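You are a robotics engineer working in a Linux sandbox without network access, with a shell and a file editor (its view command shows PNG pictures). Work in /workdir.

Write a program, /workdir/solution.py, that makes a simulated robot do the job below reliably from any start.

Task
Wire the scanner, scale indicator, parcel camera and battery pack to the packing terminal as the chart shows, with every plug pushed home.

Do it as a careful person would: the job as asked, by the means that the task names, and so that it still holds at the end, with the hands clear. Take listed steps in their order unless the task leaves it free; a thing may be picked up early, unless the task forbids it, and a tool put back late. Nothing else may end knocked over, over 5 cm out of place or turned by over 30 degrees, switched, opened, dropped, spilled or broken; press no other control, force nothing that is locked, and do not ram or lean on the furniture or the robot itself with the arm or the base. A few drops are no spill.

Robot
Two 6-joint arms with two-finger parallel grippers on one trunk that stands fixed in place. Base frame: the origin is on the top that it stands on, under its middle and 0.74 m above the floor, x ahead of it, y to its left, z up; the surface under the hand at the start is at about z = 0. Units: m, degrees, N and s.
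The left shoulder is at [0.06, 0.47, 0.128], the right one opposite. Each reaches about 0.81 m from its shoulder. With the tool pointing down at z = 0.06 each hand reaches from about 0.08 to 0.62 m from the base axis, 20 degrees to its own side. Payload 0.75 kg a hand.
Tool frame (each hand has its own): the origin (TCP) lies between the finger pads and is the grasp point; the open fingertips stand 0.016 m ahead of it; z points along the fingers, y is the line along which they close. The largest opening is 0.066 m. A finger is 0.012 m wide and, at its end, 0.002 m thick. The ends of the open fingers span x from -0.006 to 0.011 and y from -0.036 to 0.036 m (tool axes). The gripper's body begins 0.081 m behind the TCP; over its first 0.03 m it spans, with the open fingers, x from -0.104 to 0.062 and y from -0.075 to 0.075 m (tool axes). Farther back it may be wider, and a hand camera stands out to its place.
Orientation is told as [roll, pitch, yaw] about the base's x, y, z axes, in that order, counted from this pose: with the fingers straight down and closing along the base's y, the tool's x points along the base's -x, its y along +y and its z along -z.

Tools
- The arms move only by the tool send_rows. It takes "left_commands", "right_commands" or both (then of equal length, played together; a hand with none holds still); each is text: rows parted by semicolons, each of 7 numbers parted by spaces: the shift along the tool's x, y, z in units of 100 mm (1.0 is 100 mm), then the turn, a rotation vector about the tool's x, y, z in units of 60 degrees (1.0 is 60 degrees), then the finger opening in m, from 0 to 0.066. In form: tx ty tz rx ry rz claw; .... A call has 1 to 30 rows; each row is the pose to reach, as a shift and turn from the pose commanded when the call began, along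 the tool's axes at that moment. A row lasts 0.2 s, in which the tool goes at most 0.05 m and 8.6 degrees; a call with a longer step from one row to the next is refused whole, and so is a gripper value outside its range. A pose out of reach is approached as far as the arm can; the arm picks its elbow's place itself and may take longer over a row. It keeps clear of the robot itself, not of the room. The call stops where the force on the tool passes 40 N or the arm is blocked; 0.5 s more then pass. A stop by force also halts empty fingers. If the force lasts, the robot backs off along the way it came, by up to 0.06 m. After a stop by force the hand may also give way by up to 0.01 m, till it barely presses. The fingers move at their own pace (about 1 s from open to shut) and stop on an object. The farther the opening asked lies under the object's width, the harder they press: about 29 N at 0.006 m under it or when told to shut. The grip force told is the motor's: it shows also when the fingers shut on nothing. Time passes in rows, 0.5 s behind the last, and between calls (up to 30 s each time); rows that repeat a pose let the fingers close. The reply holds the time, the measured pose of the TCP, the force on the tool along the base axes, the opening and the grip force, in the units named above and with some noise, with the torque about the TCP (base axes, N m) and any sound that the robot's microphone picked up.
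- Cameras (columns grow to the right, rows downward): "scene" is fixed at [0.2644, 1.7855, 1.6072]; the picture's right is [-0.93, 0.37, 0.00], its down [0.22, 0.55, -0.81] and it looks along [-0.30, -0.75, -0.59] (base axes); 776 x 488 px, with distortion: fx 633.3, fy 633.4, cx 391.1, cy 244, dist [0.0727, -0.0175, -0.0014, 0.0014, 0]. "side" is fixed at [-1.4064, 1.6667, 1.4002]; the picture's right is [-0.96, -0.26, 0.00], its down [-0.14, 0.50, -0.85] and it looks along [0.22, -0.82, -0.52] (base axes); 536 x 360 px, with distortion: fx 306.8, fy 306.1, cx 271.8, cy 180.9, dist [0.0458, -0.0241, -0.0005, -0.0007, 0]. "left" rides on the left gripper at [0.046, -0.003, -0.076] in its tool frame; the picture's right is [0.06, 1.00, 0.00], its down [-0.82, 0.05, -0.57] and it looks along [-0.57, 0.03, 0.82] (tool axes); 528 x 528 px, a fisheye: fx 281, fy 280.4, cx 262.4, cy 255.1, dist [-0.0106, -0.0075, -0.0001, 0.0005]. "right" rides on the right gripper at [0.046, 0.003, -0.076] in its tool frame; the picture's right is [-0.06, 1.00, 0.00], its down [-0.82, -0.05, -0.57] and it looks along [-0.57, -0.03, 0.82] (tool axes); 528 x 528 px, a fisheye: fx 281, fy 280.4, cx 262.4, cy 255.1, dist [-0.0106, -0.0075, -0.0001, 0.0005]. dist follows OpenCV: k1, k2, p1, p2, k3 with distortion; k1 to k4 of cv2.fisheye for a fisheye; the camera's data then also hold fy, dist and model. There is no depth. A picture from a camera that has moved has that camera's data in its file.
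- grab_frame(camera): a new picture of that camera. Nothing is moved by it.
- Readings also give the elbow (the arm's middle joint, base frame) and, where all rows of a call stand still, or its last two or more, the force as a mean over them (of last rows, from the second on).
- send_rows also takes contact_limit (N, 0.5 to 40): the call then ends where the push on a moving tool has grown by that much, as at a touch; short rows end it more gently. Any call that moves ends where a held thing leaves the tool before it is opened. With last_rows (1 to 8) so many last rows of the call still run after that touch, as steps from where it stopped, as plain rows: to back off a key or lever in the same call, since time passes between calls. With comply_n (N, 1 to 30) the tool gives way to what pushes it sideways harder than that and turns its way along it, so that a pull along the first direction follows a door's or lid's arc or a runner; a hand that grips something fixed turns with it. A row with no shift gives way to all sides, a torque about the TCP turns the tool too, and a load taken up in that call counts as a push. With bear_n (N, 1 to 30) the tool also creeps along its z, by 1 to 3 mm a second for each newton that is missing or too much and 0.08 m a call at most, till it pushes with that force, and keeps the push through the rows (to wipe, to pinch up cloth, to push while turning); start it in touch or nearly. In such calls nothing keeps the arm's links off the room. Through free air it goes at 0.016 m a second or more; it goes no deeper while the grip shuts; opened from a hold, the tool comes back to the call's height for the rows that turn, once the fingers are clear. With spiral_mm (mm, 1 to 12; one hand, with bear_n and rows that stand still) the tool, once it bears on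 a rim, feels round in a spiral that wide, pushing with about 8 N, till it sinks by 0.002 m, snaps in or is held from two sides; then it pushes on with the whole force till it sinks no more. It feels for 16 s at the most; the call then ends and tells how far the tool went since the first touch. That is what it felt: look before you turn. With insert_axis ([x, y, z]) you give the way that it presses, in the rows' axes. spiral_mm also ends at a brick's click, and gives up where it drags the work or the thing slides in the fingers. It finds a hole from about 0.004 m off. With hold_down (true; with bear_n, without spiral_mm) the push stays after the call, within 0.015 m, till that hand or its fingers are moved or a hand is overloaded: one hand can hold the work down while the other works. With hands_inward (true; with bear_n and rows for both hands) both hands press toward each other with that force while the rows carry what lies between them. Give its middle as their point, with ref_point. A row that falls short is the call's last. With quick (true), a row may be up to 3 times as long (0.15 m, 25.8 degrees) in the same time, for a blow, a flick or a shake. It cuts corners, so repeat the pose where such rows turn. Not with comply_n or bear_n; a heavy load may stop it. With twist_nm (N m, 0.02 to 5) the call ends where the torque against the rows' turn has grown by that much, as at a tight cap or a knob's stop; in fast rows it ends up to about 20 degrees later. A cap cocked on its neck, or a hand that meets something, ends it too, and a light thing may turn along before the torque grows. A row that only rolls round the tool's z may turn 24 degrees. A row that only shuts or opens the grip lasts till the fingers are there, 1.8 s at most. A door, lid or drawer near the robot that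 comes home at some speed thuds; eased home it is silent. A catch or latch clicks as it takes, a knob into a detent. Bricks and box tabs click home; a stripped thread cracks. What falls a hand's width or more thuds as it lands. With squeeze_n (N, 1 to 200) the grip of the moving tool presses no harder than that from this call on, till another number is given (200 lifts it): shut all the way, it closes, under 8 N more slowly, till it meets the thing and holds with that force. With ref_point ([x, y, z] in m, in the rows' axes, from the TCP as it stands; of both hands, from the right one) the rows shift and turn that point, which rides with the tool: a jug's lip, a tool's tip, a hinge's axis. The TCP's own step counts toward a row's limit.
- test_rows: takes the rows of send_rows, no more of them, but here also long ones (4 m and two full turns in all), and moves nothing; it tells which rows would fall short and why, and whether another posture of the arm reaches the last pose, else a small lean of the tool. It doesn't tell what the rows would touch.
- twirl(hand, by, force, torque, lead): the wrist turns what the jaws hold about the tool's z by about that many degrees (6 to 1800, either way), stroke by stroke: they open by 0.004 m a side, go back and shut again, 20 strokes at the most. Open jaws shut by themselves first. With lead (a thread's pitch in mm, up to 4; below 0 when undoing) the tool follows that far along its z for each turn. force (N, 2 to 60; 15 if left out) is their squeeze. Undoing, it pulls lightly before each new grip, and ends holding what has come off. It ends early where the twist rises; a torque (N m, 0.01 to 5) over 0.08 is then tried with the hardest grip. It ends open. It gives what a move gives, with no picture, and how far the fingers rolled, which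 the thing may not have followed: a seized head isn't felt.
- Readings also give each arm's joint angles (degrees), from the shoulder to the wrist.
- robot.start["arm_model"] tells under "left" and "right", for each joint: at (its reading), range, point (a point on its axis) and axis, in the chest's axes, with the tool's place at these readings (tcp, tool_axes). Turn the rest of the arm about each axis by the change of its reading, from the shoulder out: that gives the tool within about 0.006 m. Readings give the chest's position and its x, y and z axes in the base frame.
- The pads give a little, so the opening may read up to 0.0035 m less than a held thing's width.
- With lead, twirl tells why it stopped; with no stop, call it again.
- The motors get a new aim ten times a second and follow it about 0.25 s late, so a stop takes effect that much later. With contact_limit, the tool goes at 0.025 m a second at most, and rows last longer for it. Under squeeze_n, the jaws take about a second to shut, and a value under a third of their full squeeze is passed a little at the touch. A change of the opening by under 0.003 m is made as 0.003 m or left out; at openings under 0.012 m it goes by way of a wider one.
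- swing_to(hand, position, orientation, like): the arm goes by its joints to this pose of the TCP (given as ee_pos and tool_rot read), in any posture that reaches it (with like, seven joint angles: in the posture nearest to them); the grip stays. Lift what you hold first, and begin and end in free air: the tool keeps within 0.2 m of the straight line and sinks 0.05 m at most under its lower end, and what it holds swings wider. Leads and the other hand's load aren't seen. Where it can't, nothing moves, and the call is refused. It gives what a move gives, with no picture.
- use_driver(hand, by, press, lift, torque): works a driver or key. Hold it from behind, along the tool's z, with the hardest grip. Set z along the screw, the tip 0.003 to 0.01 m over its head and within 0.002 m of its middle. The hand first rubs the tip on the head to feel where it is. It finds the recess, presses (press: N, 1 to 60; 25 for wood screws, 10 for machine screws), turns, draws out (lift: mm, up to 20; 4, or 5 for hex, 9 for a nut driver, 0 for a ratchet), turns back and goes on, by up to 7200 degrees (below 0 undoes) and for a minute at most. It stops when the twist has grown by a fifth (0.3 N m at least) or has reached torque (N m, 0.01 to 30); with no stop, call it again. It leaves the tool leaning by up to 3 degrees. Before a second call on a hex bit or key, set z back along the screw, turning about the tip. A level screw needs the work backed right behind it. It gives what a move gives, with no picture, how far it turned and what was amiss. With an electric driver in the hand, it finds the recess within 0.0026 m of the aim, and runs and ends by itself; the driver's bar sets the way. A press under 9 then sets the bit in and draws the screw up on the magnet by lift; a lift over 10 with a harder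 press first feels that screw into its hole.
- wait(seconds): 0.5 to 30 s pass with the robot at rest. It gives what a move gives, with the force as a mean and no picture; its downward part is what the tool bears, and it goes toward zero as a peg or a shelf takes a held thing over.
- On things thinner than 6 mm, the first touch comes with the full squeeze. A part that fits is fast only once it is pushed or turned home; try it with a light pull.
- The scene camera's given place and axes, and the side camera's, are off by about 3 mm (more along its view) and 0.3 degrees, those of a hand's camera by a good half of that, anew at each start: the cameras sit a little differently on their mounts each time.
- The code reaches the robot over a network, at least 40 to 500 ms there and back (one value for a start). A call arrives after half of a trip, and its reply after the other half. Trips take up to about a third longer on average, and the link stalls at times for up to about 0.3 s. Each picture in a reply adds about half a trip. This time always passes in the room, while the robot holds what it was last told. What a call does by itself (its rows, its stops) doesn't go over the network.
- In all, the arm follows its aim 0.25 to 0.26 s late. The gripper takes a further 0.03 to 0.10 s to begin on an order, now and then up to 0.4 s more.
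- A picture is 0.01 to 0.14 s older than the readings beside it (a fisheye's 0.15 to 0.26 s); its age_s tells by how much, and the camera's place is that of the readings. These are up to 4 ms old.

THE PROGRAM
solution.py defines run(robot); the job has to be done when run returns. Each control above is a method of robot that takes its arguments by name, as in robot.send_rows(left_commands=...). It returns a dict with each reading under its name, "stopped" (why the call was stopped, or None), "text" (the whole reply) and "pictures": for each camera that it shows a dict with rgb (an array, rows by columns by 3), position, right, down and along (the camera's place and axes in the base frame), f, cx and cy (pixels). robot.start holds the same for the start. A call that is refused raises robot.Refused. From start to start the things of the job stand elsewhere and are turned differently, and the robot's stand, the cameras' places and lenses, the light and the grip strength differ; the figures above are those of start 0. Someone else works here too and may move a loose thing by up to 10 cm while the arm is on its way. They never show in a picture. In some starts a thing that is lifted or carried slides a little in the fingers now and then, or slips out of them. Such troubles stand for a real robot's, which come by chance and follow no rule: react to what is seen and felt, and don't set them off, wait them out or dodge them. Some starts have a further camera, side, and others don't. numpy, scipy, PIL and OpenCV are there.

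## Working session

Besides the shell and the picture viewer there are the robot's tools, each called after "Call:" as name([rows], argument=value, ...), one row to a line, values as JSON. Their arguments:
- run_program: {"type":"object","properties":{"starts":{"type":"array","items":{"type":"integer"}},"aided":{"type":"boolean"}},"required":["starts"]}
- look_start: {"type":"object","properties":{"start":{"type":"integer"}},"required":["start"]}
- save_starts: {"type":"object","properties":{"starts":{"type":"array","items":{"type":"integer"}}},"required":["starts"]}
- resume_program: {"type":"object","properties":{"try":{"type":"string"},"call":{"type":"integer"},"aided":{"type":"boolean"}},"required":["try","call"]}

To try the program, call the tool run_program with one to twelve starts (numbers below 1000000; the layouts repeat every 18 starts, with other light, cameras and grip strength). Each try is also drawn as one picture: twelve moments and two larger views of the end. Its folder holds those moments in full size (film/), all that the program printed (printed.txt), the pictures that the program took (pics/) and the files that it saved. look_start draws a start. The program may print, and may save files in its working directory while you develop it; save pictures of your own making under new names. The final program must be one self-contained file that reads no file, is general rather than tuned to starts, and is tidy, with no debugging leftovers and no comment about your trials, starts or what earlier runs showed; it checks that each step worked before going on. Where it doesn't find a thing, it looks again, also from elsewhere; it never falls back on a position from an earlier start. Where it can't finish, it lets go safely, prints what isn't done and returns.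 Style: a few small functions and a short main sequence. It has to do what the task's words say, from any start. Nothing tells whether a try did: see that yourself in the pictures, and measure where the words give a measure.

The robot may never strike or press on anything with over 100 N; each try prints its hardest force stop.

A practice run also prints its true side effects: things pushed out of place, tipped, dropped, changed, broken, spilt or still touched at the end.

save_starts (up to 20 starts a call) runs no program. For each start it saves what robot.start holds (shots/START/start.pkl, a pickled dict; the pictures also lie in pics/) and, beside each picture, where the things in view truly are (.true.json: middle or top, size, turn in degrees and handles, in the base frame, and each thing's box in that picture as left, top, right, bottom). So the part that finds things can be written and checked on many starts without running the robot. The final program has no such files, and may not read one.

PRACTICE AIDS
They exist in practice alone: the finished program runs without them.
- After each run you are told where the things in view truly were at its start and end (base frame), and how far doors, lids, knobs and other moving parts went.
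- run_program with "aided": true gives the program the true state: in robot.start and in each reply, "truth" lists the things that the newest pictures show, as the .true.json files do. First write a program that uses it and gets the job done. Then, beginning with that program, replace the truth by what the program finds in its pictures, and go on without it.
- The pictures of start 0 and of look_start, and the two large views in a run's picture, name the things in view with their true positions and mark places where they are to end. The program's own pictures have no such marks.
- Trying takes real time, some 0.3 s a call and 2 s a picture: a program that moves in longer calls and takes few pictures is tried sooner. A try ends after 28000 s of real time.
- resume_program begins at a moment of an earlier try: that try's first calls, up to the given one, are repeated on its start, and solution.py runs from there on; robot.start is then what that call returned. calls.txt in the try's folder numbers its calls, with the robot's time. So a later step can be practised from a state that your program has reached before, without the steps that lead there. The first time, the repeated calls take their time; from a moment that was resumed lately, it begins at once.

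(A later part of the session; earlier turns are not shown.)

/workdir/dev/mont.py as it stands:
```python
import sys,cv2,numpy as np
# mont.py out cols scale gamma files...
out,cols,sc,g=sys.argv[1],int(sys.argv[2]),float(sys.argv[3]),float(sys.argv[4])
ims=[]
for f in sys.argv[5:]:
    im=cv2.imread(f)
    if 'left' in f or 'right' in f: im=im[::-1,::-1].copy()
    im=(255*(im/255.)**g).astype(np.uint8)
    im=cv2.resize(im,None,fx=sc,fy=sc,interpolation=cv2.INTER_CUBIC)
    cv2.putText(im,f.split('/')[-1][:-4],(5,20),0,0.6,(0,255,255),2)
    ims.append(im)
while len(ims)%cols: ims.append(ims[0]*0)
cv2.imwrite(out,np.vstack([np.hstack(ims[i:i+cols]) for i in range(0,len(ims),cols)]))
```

Call:
run_program(starts=[10,11,12,13,14,15,16,17], aided=true)

```text
start 10: the program ran to its end; ended at 18 s after 11 calls; force stops 0; side effects: none; picture: runs/014_start10/film.png
truly, at the start (base frame, m): yellow lead middle [0.299, 0.456, 0.003]; yellow plug middle [0.418, 0.456, 0.006], turned -111.0 degrees; yellow plug middle [0.387, 0.375, 0.006], turned -111.0 degrees; white lead middle [0.271, 0.287, 0.003]; white plug middle [0.39, 0.314, 0.006], turned -98.0 degrees; white plug middle [0.377, 0.228, 0.006], turned -98.0 degrees; blue lead middle [0.26, 0.148, 0.003]; blue plug middle [0.381, 0.153, 0.007], turned -108.0 degrees; blue plug middle [0.354, 0.071, 0.007], turned -108.0 degrees; red lead middle [0.32, 0.085, 0.004]; red plug middle [0.438, 0.072, 0.007], turned -117.0 degrees; red plug middle [0.399, -0.005, 0.007], turned -117.0 degrees; ink carton middle [0.358, -0.45, 0.025], turned -90.0 degrees; green ink bottle middle [0.431, -0.59, 0.04], turned -110.0 degrees; blue ink bottle middle [0.357, -0.59, 0.04], turned -110.0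 degrees; green ink bottle middle [0.283, -0.59, 0.04], turned -90.0 degrees
truly, at the end (base frame, m): yellow lead middle [0.299, 0.456, 0.003]; yellow plug middle [0.418, 0.456, 0.006], turned -111.0 degrees; yellow plug middle [0.387, 0.375, 0.006], turned -111.0 degrees; white lead middle [0.271, 0.287, 0.003]; white plug middle [0.39, 0.314, 0.006], turned -98.0 degrees; white plug middle [0.377, 0.228, 0.006], turned -98.0 degrees; blue lead middle [0.26, 0.148, 0.003]; blue plug middle [0.381, 0.153, 0.007], turned -108.0 degrees; blue plug middle [0.354, 0.071, 0.007], turned -108.0 degrees; red lead middle [0.32, 0.085, 0.004]; red plug middle [0.438, 0.072, 0.007], turned -117.0 degrees; red plug middle [0.399, -0.005, 0.007], turned -117.0 degrees; ink carton middle [0.358, -0.45, 0.025], turned -90.0 degrees; long divider strip middle [0.292, -0.25, 0.033], turned -90.0 degrees; long divider strip middle [0.336, -0.25, 0.033], turned -90.0 degrees; short divider strip middle [0.38, -0.25, 0.033], turned -90.0 degrees
True [468.07 164.73  -0.95]
survey left -0.11 0.26 {'yellow': [[-0.055, 0.285], [-0.086, 0.205]], 'white': [[-0.098, 0.059], [-0.086, 0.144]], 'blue': [], 'red': []}
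survey left -0.11 0.12 {'yellow': [[-0.085, 0.205], [-0.054, 0.285]], 'white': [[-0.098, 0.059], [-0.085, 0.144]], 'blue': [[-0.093, -0.016]], 'red': [[-0.034, -0.099]]}
survey left -0.11 -0.02 {'yellow': [[-0.085, 0.206], [-0.054, 0.285]], 'white': [[-0.098, 0.059], [-0.085, 0.144]], 'blue': [[-0.12, -0.098], [-0.092, -0.016]], 'red': [[-0.074, -0.175], [-0.034, -0.099]]}

start 11: the program ran to its end; ended at 17 s after 11 calls; force stops 0; side effects: none; picture: runs/014_start11/film.png
truly, at the start (base frame, m): yellow lead middle [0.279, 0.333, 0.003]; yellow plug middle [0.392, 0.37, 0.006], turned -93.0 degrees; yellow plug middle [0.387, 0.284, 0.006], turned -93.0 degrees; white lead middle [0.254, 0.167, 0.003]; white plug middle [0.375, 0.167, 0.006], turned -111.0 degrees; white plug middle [0.345, 0.086, 0.006], turned -111.0 degrees; blue lead middle [0.256, 0.003, 0.003]; blue plug middle [0.376, 0.023, 0.007], turned -101.0 degrees; blue plug middle [0.359, -0.061, 0.007], turned -101.0 degrees; red lead middle [0.309, -0.201, 0.003]; red plug middle [0.391, -0.115, 0.007], turned -65.0 degrees; red plug middle [0.428, -0.193, 0.007], turned -65.0 degrees; long divider strip middle [0.336, -0.35, 0.033], turned -90.0 degrees; short divider strip middle [0.38, -0.35, 0.033], turned -90.0 degrees; long divider strip middle [0.292, -0.35, 0.033], turned -90.0 degrees; short divider strip middle [0.424, -0.35, 0.033], turned -90.0 degrees
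truly, at the end (base frame, m): yellow lead middle [0.279, 0.333, 0.003]; yellow plug middle [0.392, 0.37, 0.006], turned -93.0 degrees; yellow plug middle [0.387, 0.284, 0.006], turned -93.0 degrees; white lead middle [0.254, 0.167, 0.003]; white plug middle [0.375, 0.167, 0.006], turned -111.0 degrees; white plug middle [0.345, 0.086, 0.006], turned -111.0 degrees; blue lead middle [0.256, 0.003, 0.003]; blue plug middle [0.376, 0.023, 0.007], turned -101.0 degrees; blue plug middle [0.359, -0.061, 0.007], turned -101.0 degrees; red lead middle [0.309, -0.201, 0.003]; red plug middle [0.391, -0.115, 0.007], turned -65.0 degrees; red plug middle [0.428, -0.193, 0.007], turned -65.0 degrees; long divider strip middle [0.292, -0.35, 0.033], turned -90.0 degrees; long divider strip middle [0.336, -0.35, 0.033], turned -90.0 degrees; short divider strip middle [0.38, -0.35, 0.033], turned -90.0 degrees; strip stand middle [0.358, -0.35, 0.011], turned -90.0 degrees
True [ 473.81   71.01    2.09]
survey left -0.11 0.26 {'yellow': [[-0.083, 0.214], [-0.079, 0.3]], 'white': [[-0.098, 0.1]], 'blue': [], 'red': []}
survey left -0.11 0.12 {'yellow': [[-0.085, 0.213], [-0.081, 0.3]], 'white': [[-0.13, 0.017], [-0.099, 0.097]], 'blue': [[-0.098, -0.046]], 'red': []}
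survey left -0.11 -0.02 {'yellow': [[-0.086, 0.214], [-0.081, 0.3]], 'white': [[-0.13, 0.016], [-0.1, 0.097]], 'blue': [[-0.115, -0.131], [-0.098, -0.047]], 'red': [[-0.081, -0.185], [-0.044, -0.262]]}

start 12: the program ran to its end; ended at 28 s after 16 calls; force stops 0; side effects: none; picture: runs/014_start12/film.png
truly, at the start (base frame, m): yellow lead middle [0.303, 0.255, 0.003]; yellow plug middle [0.379, 0.347, 0.006], turned -61.0 degrees; yellow plug middle [0.421, 0.272, 0.006], turned -61.0 degrees; white lead middle [0.246, 0.095, 0.004]; white plug middle [0.338, 0.184, 0.006], turned -63.0 degrees; white plug middle [0.361, 0.101, 0.006], turned -63.0 degrees; blue lead middle [0.272, 0.008, 0.004]; blue plug middle [0.381, 0.061, 0.007], turned -81.0 degrees; blue plug middle [0.389, -0.022, 0.007], turned -86.0 degrees; red lead middle [0.264, -0.132, 0.003]; red plug middle [0.383, -0.126, 0.007], turned -109.0 degrees; red plug middle [0.356, -0.208, 0.007], turned -109.0 degrees; long divider strip middle [0.292, -0.35, 0.033], turned -90.0 degrees; long divider strip middle [0.336, -0.35, 0.033], turned -90.0 degrees; short divider strip middle [0.38, -0.35, 0.033], turned -90.0 degrees; strip stand middle [0.358, -0.35, 0.011], turned -90.0 degrees
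truly, at the end (base frame, m): yellow lead middle [0.303, 0.255, 0.003]; yellow plug middle [0.379, 0.347, 0.006], turned -61.0 degrees; yellow plug middle [0.421, 0.272, 0.006], turned -61.0 degrees; white lead middle [0.246, 0.095, 0.004]; white plug middle [0.338, 0.184, 0.006], turned -63.0 degrees; white plug middle [0.361, 0.101, 0.006], turned -63.0 degrees; blue lead middle [0.272, 0.008, 0.004]; blue plug middle [0.381, 0.061, 0.007], turned -81.0 degrees; blue plug middle [0.389, -0.022, 0.007], turned -86.0 degrees; red lead middle [0.264, -0.132, 0.003]; red plug middle [0.383, -0.126, 0.007], turned -109.0 degrees; red plug middle [0.356, -0.208, 0.007], turned -109.0 degrees; short divider strip middle [0.38, -0.35, 0.033], turned -90.0 degrees; long divider strip middle [0.336, -0.35, 0.033], turned -90.0 degrees; short divider strip middle [0.424, -0.35, 0.033], turned -90.0 degrees; strip stand middle [0.358, -0.35, 0.011], turned -90.0 degrees
True [ 483.93   80.87    1.87]
survey left -0.11 0.26 {'yellow': [[-0.093, 0.277], [-0.051, 0.202]], 'white': [[-0.136, 0.113]], 'blue': [], 'red': []}
survey left -0.11 0.12 {'yellow': [[-0.093, 0.277], [-0.051, 0.202]], 'white': [[-0.114, 0.03], [-0.136, 0.113]], 'blue': [[-0.085, -0.092], [-0.093, -0.01]], 'red': []}
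survey left -0.11 -0.02 {'yellow': [[-0.052, 0.202], [-0.093, 0.277]], 'white': [[-0.114, 0.03], [-0.137, 0.113]], 'blue': [[-0.086, -0.092], [-0.093, -0.009]], 'red': [[-0.089, -0.196]]}
survey right -0.11 -0.16 {'yellow': [[-0.052, 0.202], [-0.093, 0.277]], 'white': [[-0.112, 0.027], [-0.137, 0.113]], 'blue': [[-0.091, -0.01], [-0.085, -0.092]], 'red': [[-0.118, -0.275], [-0.09, -0.195]]}

start 13: the program ran to its end; ended at 17 s after 11 calls; force stops 0; side effects: none; picture: runs/014_start13/film.png
truly, at the start (base frame, m): yellow lead middle [0.29, 0.309, 0.003]; yellow plug middle [0.399, 0.356, 0.006], turned -88.0 degrees; yellow plug middle [0.402, 0.27, 0.006], turned -88.0 degrees; white lead middle [0.274, 0.191, 0.003]; white plug middle [0.394, 0.211, 0.006], turned -101.0 degrees; white plug middle [0.378, 0.127, 0.006], turned -101.0 degrees; blue lead middle [0.295, 0.043, 0.003]; blue plug middle [0.414, 0.069, 0.007], turned -98.0 degrees; blue plug middle [0.401, -0.016, 0.007], turned -98.0 degrees; red lead middle [0.292, -0.19, 0.003]; red plug middle [0.363, -0.094, 0.007], turned -58.0 degrees; red plug middle [0.409, -0.167, 0.007], turned -58.0 degrees; long divider strip middle [0.336, -0.35, 0.033], turned -90.0 degrees; short divider strip middle [0.38, -0.35, 0.033], turned -90.0 degrees; long divider strip middle [0.292, -0.35, 0.033], turned -90.0 degrees; short divider strip middle [0.424, -0.35, 0.033], turned -90.0 degrees
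truly, at the end (base frame, m): yellow lead middle [0.29, 0.309, 0.003]; yellow plug middle [0.399, 0.356, 0.006], turned -88.0 degrees; yellow plug middle [0.402, 0.27, 0.006], turned -88.0 degrees; white lead middle [0.274, 0.191, 0.003]; white plug middle [0.394, 0.211, 0.006], turned -101.0 degrees; white plug middle [0.378, 0.127, 0.006], turned -101.0 degrees; blue lead middle [0.295, 0.043, 0.003]; blue plug middle [0.414, 0.069, 0.007], turned -98.0 degrees; blue plug middle [0.401, -0.016, 0.007], turned -98.0 degrees; red lead middle [0.292, -0.19, 0.003]; red plug middle [0.363, -0.094, 0.007], turned -58.0 degrees; red plug middle [0.409, -0.167, 0.007], turned -58.0 degrees; long divider strip middle [0.292, -0.35, 0.033], turned -90.0 degrees; long divider strip middle [0.336, -0.35, 0.033], turned -90.0 degrees; short divider strip middle [0.38, -0.35, 0.033], turned -90.0 degrees; strip stand middle [0.358, -0.35, 0.011], turned -90.0 degrees
True [ 465.86   66.17    1.35]
survey left -0.11 0.26 {'yellow': [[-0.069, 0.2], [-0.072, 0.286]], 'white': [[-0.096, 0.06], [-0.08, 0.143]], 'blue': [[-0.061, 0.003]], 'red': []}
survey left -0.11 0.12 {'yellow': [[-0.073, 0.286], [-0.07, 0.2]], 'white': [[-0.097, 0.058], [-0.081, 0.142]], 'blue': [[-0.073, -0.086], [-0.061, -0.001]], 'red': []}
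survey left -0.11 -0.02 {'yellow': [[-0.071, 0.2], [-0.073, 0.286]], 'white': [[-0.098, 0.057], [-0.081, 0.141]], 'blue': [[-0.073, -0.086], [-0.06, -0.001]], 'red': [[-0.109, -0.164], [-0.063, -0.236]]}

start 14: the program ran to its end; ended at 24 s after 16 calls; force stops 0; side effects: none; picture: runs/014_start14/film.png
truly, at the start (base frame, m): yellow lead middle [0.325, 0.24, 0.003]; yellow plug middle [0.4, 0.323, 0.006], turned -55.0 degrees; yellow plug middle [0.449, 0.252, 0.006], turned -55.0 degrees; white lead middle [0.267, 0.144, 0.003]; white plug middle [0.379, 0.192, 0.006], turned -87.0 degrees; white plug middle [0.383, 0.107, 0.006], turned -87.0 degrees; blue lead middle [0.307, -0.039, 0.005]; blue plug middle [0.398, 0.035, 0.007], turned -68.0 degrees; blue plug middle [0.429, -0.045, 0.007], turned -68.0 degrees; red lead middle [0.178, -0.057, 0.003]; red plug middle [0.29, -0.015, 0.007], turned -91.0 degrees; red plug middle [0.289, -0.101, 0.007], turned -91.0 degrees; wiring chart middle [0.674, 0.146, 0.165], turned -91.0 degrees; long divider strip middle [0.292, -0.35, 0.033], turned -90.0 degrees; long divider strip middle [0.336, -0.35, 0.033], turned -90.0 degrees; short divider strip middle [0.38, -0.35, 0.033], turned -90.0 degrees
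truly, at the end (base frame, m): yellow lead middle [0.325, 0.24, 0.003]; yellow plug middle [0.4, 0.323, 0.006], turned -55.0 degrees; yellow plug middle [0.449, 0.252, 0.006], turned -55.0 degrees; white lead middle [0.267, 0.144, 0.003]; white plug middle [0.379, 0.192, 0.006], turned -87.0 degrees; white plug middle [0.383, 0.107, 0.006], turned -87.0 degrees; blue lead middle [0.307, -0.039, 0.005]; blue plug middle [0.398, 0.035, 0.007], turned -68.0 degrees; blue plug middle [0.429, -0.045, 0.007], turned -68.0 degrees; red lead middle [0.178, -0.057, 0.003]; red plug middle [0.29, -0.015, 0.007], turned -91.0 degrees; red plug middle [0.289, -0.101, 0.007], turned -91.0 degrees; long divider strip middle [0.336, -0.35, 0.033], turned -90.0 degrees; short divider strip middle [0.38, -0.35, 0.033], turned -90.0 degrees; long divider strip middle [0.292, -0.35, 0.033], turned -90.0 degrees; strip stand middle [0.358, -0.35, 0.011], turned -90.0 degrees
True [462.45  67.31  -1.32]
survey left -0.11 0.26 {'yellow': [[-0.073, 0.253]], 'white': [[-0.097, 0.123], [-0.093, 0.036]], 'blue': [], 'red': []}
survey left -0.11 0.12 {'yellow': [[-0.023, 0.182], [-0.072, 0.254]], 'white': [[-0.093, 0.037], [-0.097, 0.123]], 'blue': [[-0.045, -0.116], [-0.077, -0.036]], 'red': []}
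survey left -0.11 -0.02 {'yellow': [[-0.023, 0.182], [-0.072, 0.254]], 'white': [[-0.097, 0.122], [-0.092, 0.036]], 'blue': [[-0.077, -0.036], [-0.045, -0.116]], 'red': []}
survey right -0.11 -0.16 {'yellow': [[-0.023, 0.182], [-0.072, 0.254]], 'white': [[-0.085, 0.045], [-0.097, 0.122]], 'blue': [[-0.064, -0.024], [-0.023, -0.101], [-0.077, -0.036], [-0.045, -0.116]], 'red': [[-0.163, -0.167], [-0.168, -0.083]]}

start 15: the program ran to its end; ended at 101 s after 56 calls; force stops 0; side effects: none; picture: runs/014_start15/film.png
truly, at the start (base frame, m): yellow lead middle [0.185, 0.168, 0.003]; yellow plug middle [0.282, 0.238, 0.006], turned -75.0 degrees; yellow plug middle [0.304, 0.155, 0.006], turned -75.0 degrees; white lead middle [0.304, 0.12, 0.004]; white plug middle [0.418, 0.158, 0.006], turned -92.0 degrees; white plug middle [0.415, 0.072, 0.006], turned -92.0 degrees; blue lead middle [0.296, 0.074, 0.003]; blue plug middle [0.409, 0.118, 0.007], turned -90.0 degrees; blue plug middle [0.409, 0.032, 0.007], turned -90.0 degrees; red lead middle [0.283, -0.05, 0.003]; red plug middle [0.395, -0.009, 0.007], turned -91.0 degrees; red plug middle [0.394, -0.095, 0.007], turned -91.0 degrees; long divider strip middle [0.292, -0.35, 0.033], turned -90.0 degrees; long divider strip middle [0.336, -0.35, 0.033], turned -90.0 degrees; short divider strip middle [0.38, -0.35, 0.033], turned -90.0 degrees; strip stand middle [0.358, -0.35, 0.011], turned -90.0 degrees
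truly, at the end (base frame, m): yellow lead middle [0.185, 0.168, 0.003]; yellow plug middle [0.282, 0.238, 0.006], turned -75.0 degrees; yellow plug middle [0.304, 0.155, 0.006], turned -75.0 degrees; white lead middle [0.304, 0.12, 0.004]; white plug middle [0.418, 0.158, 0.006], turned -92.0 degrees; white plug middle [0.415, 0.072, 0.006], turned -92.0 degrees; blue lead middle [0.296, 0.074, 0.003]; blue plug middle [0.409, 0.118, 0.007], turned -90.0 degrees; blue plug middle [0.409, 0.032, 0.007], turned -90.0 degrees; red lead middle [0.283, -0.05, 0.003]; red plug middle [0.395, -0.009, 0.007], turned -91.0 degrees; red plug middle [0.394, -0.095, 0.007], turned -91.0 degrees; folded orange t-shirt middle [0.29, 0.685, 0.031], turned -89.0 degrees; folded orange t-shirt middle [0.293, 0.689, 0.01], turned -91.0 degrees; long divider strip middle [0.292, -0.35, 0.033], turned -90.0 degrees; wiring chart middle [0.693, 0.08, 0.165], turned -88.0 degrees
0.088]], 'blue': [[-0.065, -0.038], [-0.065, 0.048]], 'red': [[-0.079, -0.165], [-0.077, -0.079]]}
survey right -0.11 -0.16 {'yellow': [[-0.168, 0.085]], 'white': [[-0.06, 0.001], [-0.057, 0.088]], 'blue': [[-0.065, 0.047], [-0.065, -0.039]], 'red': [[-0.078, -0.165], [-0.077, -0.079]]}
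survey right -0.11 -0.3 {'yellow': [[-0.168, 0.085]], 'white': [[-0.06, 0.001], [-0.057, 0.088]], 'blue': [[-0.065, 0.047], [-0.065, -0.039]], 'red': [[-0.077, -0.079], [-0.079, -0.165]]}
survey right -0.08 -1.1102230246251565e-16 {'yellow': [[-0.168, 0.085]], 'white': [[-0.057, 0.087], [-0.06, 0.002]], 'blue': [[-0.065, 0.048], [-0.065, -0.038]], 'red': [[-0.077, -0.079], [-0.079, -0.165]]}
survey left -0.08 0.08999999999999986 {'yellow': [[-0.168, 0.085]], 'white': [[-0.061, 0.002], [-0.057, 0.088]], 'blue': [[-0.065, -0.039], [-0.066, 0.047]], 'red': [[-0.077, -0.079], [-0.079, -0.165]]}
survey left -0.08 -0.09000000000000008 {'yellow': [[-0.168, 0.085]], 'white': [[-0.061, 0.001], [-0.057, 0.088]], 'blue': [[-0.065, 0.048], [-0.065, -0.038]], 'red': [[-0.079, -0.165], [-0.077, -0.079]]}
survey left -0.08 0.17999999999999983 {'yellow': [[-0.168, 0.085]], 'white': [[-0.06, 0.002], [-0.057, 0.088]], 'blue': [[-0.066, 0.048], [-0.065, -0.039]], 'red': [[-0.079, -0.165], [-0.077, -0.079]]}
survey right -0.08 -0.18000000000000005 {'yellow': [[-0.168, 0.085]], 'white': [[-0.06, 0.002], [-0.057, 0.088]], 'blue': [[-0.065, -0.038], [-0.066, 0.048]], 'red': [[-0.077, -0.079], [-0.079, -0.165]]}
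survey left -0.08 0.2699999999999998 {'yellow': [[-0.168, 0.085]], 'white': [[-0.057, 0.088], [-0.06, 0.002]], 'blue': [[-0.065, -0.038], [-0.066, 0.048]], 'red': [[-0.077, -0.079], [-0.079, -0.165]]}
survey right -0.08 -0.27 {'yellow': [[-0.168, 0.085]], 'white': [[-0.057, 0.088], [-0.06, 0.002]], 'blue': [[-0.065, -0.038], [-0.066, 0.048]], 'red': [[-0.079, -0.165], [-0.077, -0.078]]}
survey left -0.08 0.35999999999999976 {'yellow': [[-0.168, 0.085]], 'white': [[-0.057, 0.088], [-0.06, 0.002]], 'blue': [[-0.065, -0.038], [-0.066, 0.048]], 'red': [[-0.079, -0.165], [-0.077, -0.078]]}
survey right -0.08 -0.36 {'yellow': [[-0.168, 0.085]], 'white': [[-0.057, 0.088], [-0.06, 0.002]], 'blue': [[-0.065, -0.038], [-0.066, 0.048]], 'red': [[-0.079, -0.165], [-0.077, -0.078]]}
survey right -0.2 -1.1102230246251565e-16 {'yellow': [[-0.19, 0.169], [-0.168, 0.086]], 'white': [[-0.059, 0.002], [-0.057, 0.088]], 'blue': [[-0.064, -0.039], [-0.064, 0.048]], 'red': [[-0.077, -0.079], [-0.079, -0.165]]}

start 16: the program ran to its end; ended at 85 s after 61 calls; force stops 0; side effects: none; picture: runs/014_start16/film.png
truly, at the start (base frame, m): yellow lead middle [0.191, 0.234, 0.003]; yellow plug middle [0.287, 0.304, 0.006], turned -75.0 degrees; yellow plug middle [0.309, 0.221, 0.006], turned -75.0 degrees; white lead middle [0.307, 0.097, 0.004]; white plug middle [0.383, 0.192, 0.006], turned -59.0 degrees; white plug middle [0.427, 0.118, 0.006], turned -59.0 degrees; blue lead middle [0.295, 0.039, 0.003]; blue plug middle [0.412, 0.067, 0.007], turned -98.0 degrees; blue plug middle [0.402, -0.019, 0.007], turned -97.0 degrees; red lead middle [0.322, -0.149, 0.003]; red plug middle [0.411, -0.069, 0.007], turned -69.0 degrees; red plug middle [0.441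, -0.149, 0.007], turned -69.0 degrees; wiring chart middle [0.679, 0.105, 0.165], turned -93.0 degrees; long divider strip middle [0.292, -0.35, 0.033], turned -90.0 degrees; long divider strip middle [0.336, -0.35, 0.033], turned -90.0 degrees; short divider strip middle [0.38, -0.35, 0.033], turned -90.0 degrees
truly, at the end (base frame, m): yellow lead middle [0.191, 0.234, 0.003]; yellow plug middle [0.287, 0.304, 0.006], turned -75.0 degrees; yellow plug middle [0.309, 0.221, 0.006], turned -75.0 degrees; white lead middle [0.307, 0.097, 0.004]; white plug middle [0.383, 0.192, 0.006], turned -59.0 degrees; white plug middle [0.427, 0.118, 0.006], turned -59.0 degrees; blue lead middle [0.295, 0.039, 0.003]; blue plug middle [0.412, 0.067, 0.007], turned -98.0 degrees; blue plug middle [0.402, -0.019, 0.007], turned -97.0 degrees; red lead middle [0.322, -0.149, 0.003]; red plug middle [0.411, -0.069, 0.007], turned -69.0 degrees; red plug middle [0.441, -0.149, 0.007], turned -69.0 degrees; long divider strip middle [0.292, -0.35, 0.033], turned -90.0 degrees; long divider strip middle [0.336, -0.35, 0.033], turned -90.0 degrees; short divider strip middle [0.38, -0.35, 0.033], turned -90.0 degrees; strip stand middle [0.358, -0.35, 0.011], turned -90.0 degrees
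survey left -0.08 -1.1102230246251565e-16 {'yellow': [[-0.163, 0.151]], 'white': [[-0.048, 0.047], [-0.092, 0.12]], 'blue': [[-0.073, -0.088], [-0.062, -0.003]], 'red': [[-0.062, -0.139], [-0.032, -0.219], [-0.056, -0.222]]}
survey left -0.08 0.08999999999999986 {'yellow': [[-0.163, 0.151]], 'white': [[-0.048, 0.047], [-0.092, 0.12]], 'blue': [[-0.073, -0.088], [-0.062, -0.003]], 'red': [[-0.062, -0.139], [-0.032, -0.219], [-0.056, -0.222]]}
survey left -0.08 -0.09000000000000008 {'yellow': [[-0.163, 0.151]], 'white': [[-0.048, 0.047], [-0.092, 0.12]], 'blue': [[-0.062, -0.003], [-0.072, -0.088]], 'red': [[-0.062, -0.139], [-0.031, -0.219], [-0.056, -0.222]]}
survey left -0.08 0.17999999999999983 {'yellow': [[-0.163, 0.151]], 'white': [[-0.048, 0.047], [-0.092, 0.121]], 'blue': [[-0.062, -0.003], [-0.072, -0.088]], 'red': [[-0.062, -0.139], [-0.031, -0.219], [-0.056, -0.222]]}
survey right -0.08 -0.18000000000000005 {'yellow': [[-0.163, 0.151]], 'white': [[-0.048, 0.047], [-0.092, 0.121]], 'blue': [[-0.089, -0.089], [-0.074, -0.001], [-0.072, -0.088]], 'red': [[-0.054, -0.221], [-0.08, -0.14], [-0.062, -0.139], [-0.031, -0.219]]}
survey left -0.08 0.2699999999999998 {'yellow': [[-0.163, 0.151]], 'white': [[-0.048, 0.047], [-0.092, 0.121]], 'blue': [[-0.089, -0.089], [-0.074, -0.001], [-0.072, -0.088]], 'red': [[-0.054, -0.221], [-0.08, -0.14], [-0.062, -0.139], [-0.031, -0.219]]}
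survey right -0.08 -0.27 {'yellow': [[-0.163, 0.151]], 'white': [[-0.048, 0.047], [-0.092, 0.121]], 'blue': [[-0.086, -0.087], [-0.074, -0.001]], 'red': [[-0.05, -0.221], [-0.077, -0.139], [-0.031, -0.219]]}
survey left -0.08 0.35999999999999976 {'yellow': [[-0.163, 0.151]], 'white': [[-0.048, 0.047], [-0.092, 0.121]], 'blue': [[-0.086, -0.087], [-0.074, -0.001]], 'red': [[-0.05, -0.221], [-0.077, -0.139], [-0.031, -0.219]]}
survey right -0.08 -0.36 {'yellow': [[-0.163, 0.151]], 'white': [[-0.048, 0.047], [-0.092, 0.121]], 'blue': [[-0.086, -0.087], [-0.074, -0.001]], 'red': [[-0.032, -0.219], [-0.05, -0.221], [-0.077, -0.139]]}
survey right -0.2 -1.1102230246251565e-16 {'yellow': [[-0.162, 0.152]], 'white': [[-0.047, 0.047], [-0.092, 0.121]], 'blue': [[-0.06, -0.003], [-0.086, -0.087]], 'red': [[-0.032, -0.219], [-0.05, -0.221], [-0.077, -0.139]]}
survey left -0.2 0.08999999999999986 {'yellow': [[-0.185, 0.234], [-0.162, 0.152]], 'white': [[-0.048, 0.047], [-0.091, 0.121]], 'blue': [[-0.06, -0.003], [-0.086, -0.087]], 'red': [[-0.032, -0.219], [-0.05, -0.221], [-0.077, -0.139]]}

start 17: the program ran to its end; ended at 18 s after 11 calls; force stops 0; side effects: none; picture: runs/014_start17/film.png
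truly, at the start (base frame, m): yellow lead middle [0.251, 0.391, 0.003]; yellow plug middle [0.356, 0.445, 0.006], turned -84.0 degrees; yellow plug middle [0.366, 0.36, 0.006], turned -84.0 degrees; white lead middle [0.219, 0.251, 0.003]; white plug middle [0.327, 0.308, 0.006], turned -83.0 degrees; white plug middle [0.338, 0.223, 0.006], turned -83.0 degrees; blue lead middle [0.212, 0.114, 0.004]; blue plug middle [0.333, 0.125, 0.007], turned -106.0 degrees; blue plug middle [0.309, 0.042, 0.007], turned -105.0 degrees; red lead middle [0.271, 0.032, 0.003]; red plug middle [0.389, 0.047, 0.007], turned -104.0 degrees; red plug middle [0.37, -0.037, 0.007], turned -104.0 degrees; ink carton middle [0.308, -0.45, 0.025], turned -90.0 degrees; green ink bottle middle [0.381, -0.59, 0.04], turned -110.0 degrees; ink carton leaflet middle [0.587, -0.45, 0.133], turned -90.0 degrees; blue ink bottle middle [0.307, -0.59, 0.04], turned -110.0 degrees
truly, at the end (base frame, m): yellow lead middle [0.251, 0.391, 0.003]; yellow plug middle [0.356, 0.445, 0.006], turned -84.0 degrees; yellow plug middle [0.366, 0.36, 0.006], turned -84.0 degrees; white lead middle [0.219, 0.251, 0.003]; white plug middle [0.327, 0.308, 0.006], turned -83.0 degrees; white plug middle [0.338, 0.223, 0.006], turned -83.0 degrees; blue lead middle [0.212, 0.114, 0.004]; blue plug middle [0.333, 0.125, 0.007], turned -106.0 degrees; blue plug middle [0.309, 0.042, 0.007], turned -105.0 degrees; red lead middle [0.271, 0.032, 0.003]; red plug middle [0.389, 0.047, 0.007], turned -104.0 degrees; red plug middle [0.37, -0.037, 0.007], turned -104.0 degrees; ink carton middle [0.308, -0.45, 0.025], turned -90.0 degrees; long divider strip middle [0.286, -0.25, 0.033], turned -90.0 degrees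; short divider strip middle [0.33, -0.25, 0.033], turned -90.0 degrees; long divider strip middle [0.242, -0.25, 0.033], turned -90.0 degrees
True [ 420.35  167.54    1.04]
survey left -0.11 0.26 {'yellow': [[-0.065, 0.275], [-0.056, 0.19]], 'white': [[-0.086, 0.054], [-0.097, 0.139]], 'blue': [], 'red': []}
survey left -0.11 0.12 {'yellow': [[-0.065, 0.276], [-0.056, 0.19]], 'white': [[-0.087, 0.053], [-0.098, 0.138]], 'blue': [[-0.091, -0.044]], 'red': [[-0.033, -0.123]]}
survey left -0.11 -0.02 {'yellow': [[-0.057, 0.191], [-0.065, 0.276]], 'white': [[-0.087, 0.052], [-0.099, 0.137]], 'blue': [[-0.091, -0.045], [-0.115, -0.127]], 'red': [[-0.053, -0.207], [-0.033, -0.123]]}
```

```bash
cd /workdir; for s in 013_start7 014_start14 014_start16 013_start5 014_start12; do echo == $s; python3 dev/replay.py runs/$s/log.pkl | cut -c1-150 | head -24; done
```

```text
== 013_start7
True [ 0.48  0.08  0.03] 1.6358985900878906
5 l  17 [ 0.61 -0.35 -0.12] [-0.05  0.02 -0.01] [ 470.64   67.42    0.04] mount [-0.06 -0.09 -0.45] 1.68
7 l  6 [ 0.03 -1.57 -1.06] [-0.05  0.28 -0.02] [ 472.56   69.91    0.05] mount [-0.22 -0.05 -0.45] 0.04
9 l  9 [ 0.41  0.27  0.27] [-0.02 -0.15 -0.15] [ 472.91   70.03    0.06] mount [-0.18 -0.16 -0.43] 0.04
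11 l  20 [ 0.32  1.28  1.19] [ 0.16 -0.09 -0.09] [ 474.49   71.96    0.03] mount [-0.24  0.16 -0.03] 0.04
16 r  0 [ 0.  0.  0.] [ 0.  0.  0.] [ 474.49   71.96    0.03] mount [-0.07  0.24 -0.24] 0.05
18 r  6 [ 2.91  1.84  5.28] [-1.04  0.88 -4.42] [472.22  69.87  -0.17] mount [ 0.32  0.32  0.19] 0.04
[-0.07 -0.43  0.37  1.54 -1.53  0.44  0.03 -0.26] [ 0.97  0.25  0.49] [ 0.22 -0.04 -0.08] [-0.01 -0.21 -0.03]
[ 0.97  0.84 -0.73 -2.49  0.85 -1.48 -0.44  0.54] [ 0.16  0.17  0.04] [-0.01 -0.02 -0.07] [ 0.33  0.33  0.23]
== 014_start14
True [ 0.46  0.07 -0.02] 1.6128535270690918
5 l  16 [ 0.12 -0.3  -0.06] [ 0.01 -0.01  0.03] [465.87  67.4   -1.59] mount [ 0.33 -0.17 -0.22] 1.65
7 l  4 [-1.5   1.63  0.99] [ 0.23 -0.33 -0.01] [462.88  67.39  -1.42] mount [ 0.45 -0.02 -0.17] 0.04
9 l  10 [-0.51 -1.28  1.  ] [ 0.31  0.23  0.52] [466.02  68.33  -0.85] mount [ 0.48 -0.11 -0.44] 0.04
11 l  20 [-0.6  -1.42 -3.01] [ 0.08  0.2  -0.05] [466.57  68.41  -0.07] mount [ 0.24 -0.17 -0.01] 0.04
16 r  0 [ 0.  0.  0.] [ 0.  0.  0.] [466.57  68.41  -0.07] mount [ 0.31 -0.01  0.01] 0.04
[ 0.46  0.2  -0.55 -2.97  2.64 -0.98 -0.25  0.  ] [-2.44  0.02 -1.25] [-0.34 -0.05  0.1 ] [-0.2  -0.07  0.25]
[ 0.  0.  0.  0.  0.  0.  0.  0.] [ 0.  0.  0.] [ 0.  0.  0.] [ 0.  0.  0.]
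== 014_start16
True [ 0.49  0.08  0.03] 1.6012098789215088
5 l  17 [ 0.62 -0.76 -0.24] [-0.13  0.   -0.01] [477.41  70.09  -0.11] mount [ 0.09  0.17 -0.42] 1.64
7 l  6 [ 0.28  0.12  0.4 ] [-0.12  0.12 -0.  ] [478.21  69.54  -0.07] mount [-0.1   0.02 -0.29] 0.04
9 l  9 [ 0.03 -0.06  0.44] [-0.04 -0.05 -0.09] [478.92  69.97  -0.01] mount [-0.18  0.14 -0.4 ] 0.04
11 l  20 [ 0.16  0.11  0.57] [ 0.13  0.02 -0.12] [ 479.47   70.48    0.  ] mount [ 0.    0.02 -0.46] 0.04
16 r  7 [-0.07  4.41  6.11] [-0.71 -0.27 -1.89] [477.01  68.26  -0.2 ] mount [ 0.02 -0.4  -0.15] 0.05
18 r  6 [ 0.25  0.47  0.63] [ 0.22  0.17  0.03] [475.76  67.52  -0.3 ] mount [-0.03 -0.15 -0.12] 0.03
23 l  17 [ 0.26  0.37  0.24] [ 0.09 -0.01 -0.1 ] [475.97  67.56  -0.31] mount [ 0.11  0.02 -0.09] 0.05
25 l  11 [ 0.37 -0.08 -0.08] [-0.01 -0.09 -0.05] [475.97  67.5   -0.32] mount [ 0.12  0.1  -0.15] 0.04
27 l  17 [ 0.4  -0.04 -0.2 ] [ 0.03  0.01 -0.06] [476.24  67.22  -0.32] mount [-0.02 -0.02 -0.39] 0.05
29 l  9 [-0.06 -0.01 -0.01] [-0.07 -0.05  0.  ] [476.2   67.23  -0.32] mount [ 0.1   0.66 -0.03] 0.04
34 r  12 [ 0.15  0.23  0.05] [ 0.06 -0.06 -0.07] [476.04  67.07  -0.34] mount [-0.26 -0.31  0.02] 0.04
39 l  8 [-0.03 -0.07 -0.23] [-0.05 -0.05  0.  ] [476.01  67.14  -0.34] mount [-0.1   0.47 -0.57] 0.04
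44 r  7 [ 0.1   0.43  0.03] [ 0.12  0.05  0.08] [475.76  67.01  -0.36] mount [-0.17 -0.17  0.03] 0.04
49 l  0 [ 0.  0.  0.] [ 0.  0.  0.] [475.76  67.01  -0.36] mount [-0.03  0.06 -0.14] 0.03
54 r  3 [ 0.01 -0.1  -0.57] [ 0.03  0.36  0.05] [475.13  66.16  -0.42] mount [-0.18 -0.13  0.02] 0.03
56 r  21 [ 0.12  0.57  0.52] [ 0.08 -0.02  0.06] [475.03  65.86  -0.42] mount [-0.08 -0.12  0.05] 0.04
61 l  20 [-0.01  0.02 -0.02] [-0.01 -0.03 -0.03] [475.05  65.85  -0.42] mount [-0.33  0.28 -0.42] 0.04
[ 0.43 -0.32 -0.25  0.35 -1.72  0.7  -0.41 -0.3 ] [ 0.29 -0.05 -0.06] [ 0.05 -0.06 -0.08] [-0.41 -0.49 -0.16]
[-0.24 -0.32 -0.12 -0.9   1.13 -0.91 -0.66 -0.08] [ 0.36  0.16  0.26] [-0.06  0.05 -0.  ] [ 0.7   0.72  0.1 ]
== 013_start5
True [ 0.48  0.19  0.03] 1.7135210037231445
5 l  20 [-0.32 -1.52 -0.32] [-0.27  0.01  0.02] [ 477.95  182.58    0.68] mount [-0.32  0.41 -0.27] 1.76
7 l  0 [ 0.  0.  0.] [ 0.  0.  0.] [ 477.95  182.58    0.68] mount [-0.15  0.63 -0.52] 0.04
9 l  9 [ 3.45 -1.35  3.24] [-0.58  0.61  0.54] [ 486.06  182.37    1.6 ] mount [-0.38  0.42 -0.33] 0.05
11 l  21 [-0.02 -0.54  0.91] [-0.03  0.13  0.06] [ 487.21  182.63    1.61] mount [-0.18  0.47 -0.45] 0.04
13 l  9 [ 0.07 -0.25  1.05] [-0.1  -0.02 -0.12] [ 487.8   182.58    1.5 ] mount [-0.51  0.04 -0.31] 0.04
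[ 0.02  0.33 -0.68 -3.71 -1.66  1.45 -0.43  0.74] [ 0.13  0.51 -0.28] [-0.03  0.07  0.  ] [-0.22  0.14 -0.27]
[ 0.  0.  0.  0.  0.  0.  0.  0.] [ 0.  0.  0.] [ 0.  0.  0.] [ 0.  0.  0.]
== 014_start12
True [ 0.48  0.08  0.03] 1.7134289741516113
5 l  17 [ 0.55 -0.4   0.06] [-0.09  0.05  0.01] [476.94  70.23  -0.07] mount [ 0.05 -0.33  0.15] 1.75
7 l  6 [-0.33  0.18  0.25] [-0.06  0.14  0.03] [476.54  69.76  -0.09] mount [-0.14 -0.33  0.16] 0.04
9 l  9 [-0.07 -0.41  0.08] [-0.11 -0.03 -0.03] [476.81  69.92  -0.09] mount [-0.33 -0.54 -0.14] 0.04
11 l  21 [-0.34  0.24  0.04] [-0.01  0.07 -0.1 ] [476.87  70.37  -0.09] mount [-0.23 -0.48 -0.29] 0.04
16 r  7 [-2.66 -0.16  0.98] [ 2.12  0.07  0.26] [475.53  70.09  -0.17] mount [ 0.34 -0.99 -0.04] 0.05
[ 0.47 -0.05  0.06 -0.74 -1.17 -0.59 -0.2   0.08] [ 0.16  0.24 -0.12] [-0.03  0.03  0.03] [ 0.09  0.26  0.28]
[-0.53 -0.06  0.34  2.02  0.34 -0.92  0.04 -0.26] [-0.08  0.1   0.04] [ 0.07  0.03 -0.  ] [ 0.21 -0.19  0.12]
```

```bash
cd /workdir; ls runs/008_start0/pics | grep png | tr '\n' ' '; python3 - <<'E'
import pickle
L=pickle.load(open('runs/008_start0/log.pkl','rb'))
print([i for i,(n,k,r) in enumerate(L) if n=='grab_frame'])
E
```

```text
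000_left.png 000_right.png 000_scene.png 000_side.png 006_left.png 009_left.png 011_left.png 014_left.png 016_left.png 019_left.png 021_left.png 024_left.png 027_left.png 035_left.png 043_left.png 062_left.png 067_left.png 070_left.png 072_left.png 079_left.png 082_left.png 090_left.png 094_left.png 107_left.png 112_left.png 114_left.png 118_left.png 121_left.png 129_left.png 136_left.png 154_left.png 158_left.png 161_left.png 163_left.png 166_left.png 169_left.png 176_left.png 184_left.png 205_left.png 210_left.png 212_left.png 215_left.png 217_left.png 225_left.png 231_left.png [5, 7, 9, 11, 13, 15, 17, 20, 22, 29, 36, 52, 56, 58, 60, 66, 68, 75, 79, 89, 93, 95, 99, 101, 108, 115, 130, 134, 136, 138, 141, 143, 150, 157, 176, 180, 182, 185, 187, 194, 200]
```

```bash
cd /workdir; P=runs/008_start0/pics; python3 dev/mont.py view/a.png 3 1 0.8 $P/107_left.png $P/112_left.png $P/118_left.png $P/121_left.png $P/136_left.png $P/154_left.png
```

```text
(no output)
```

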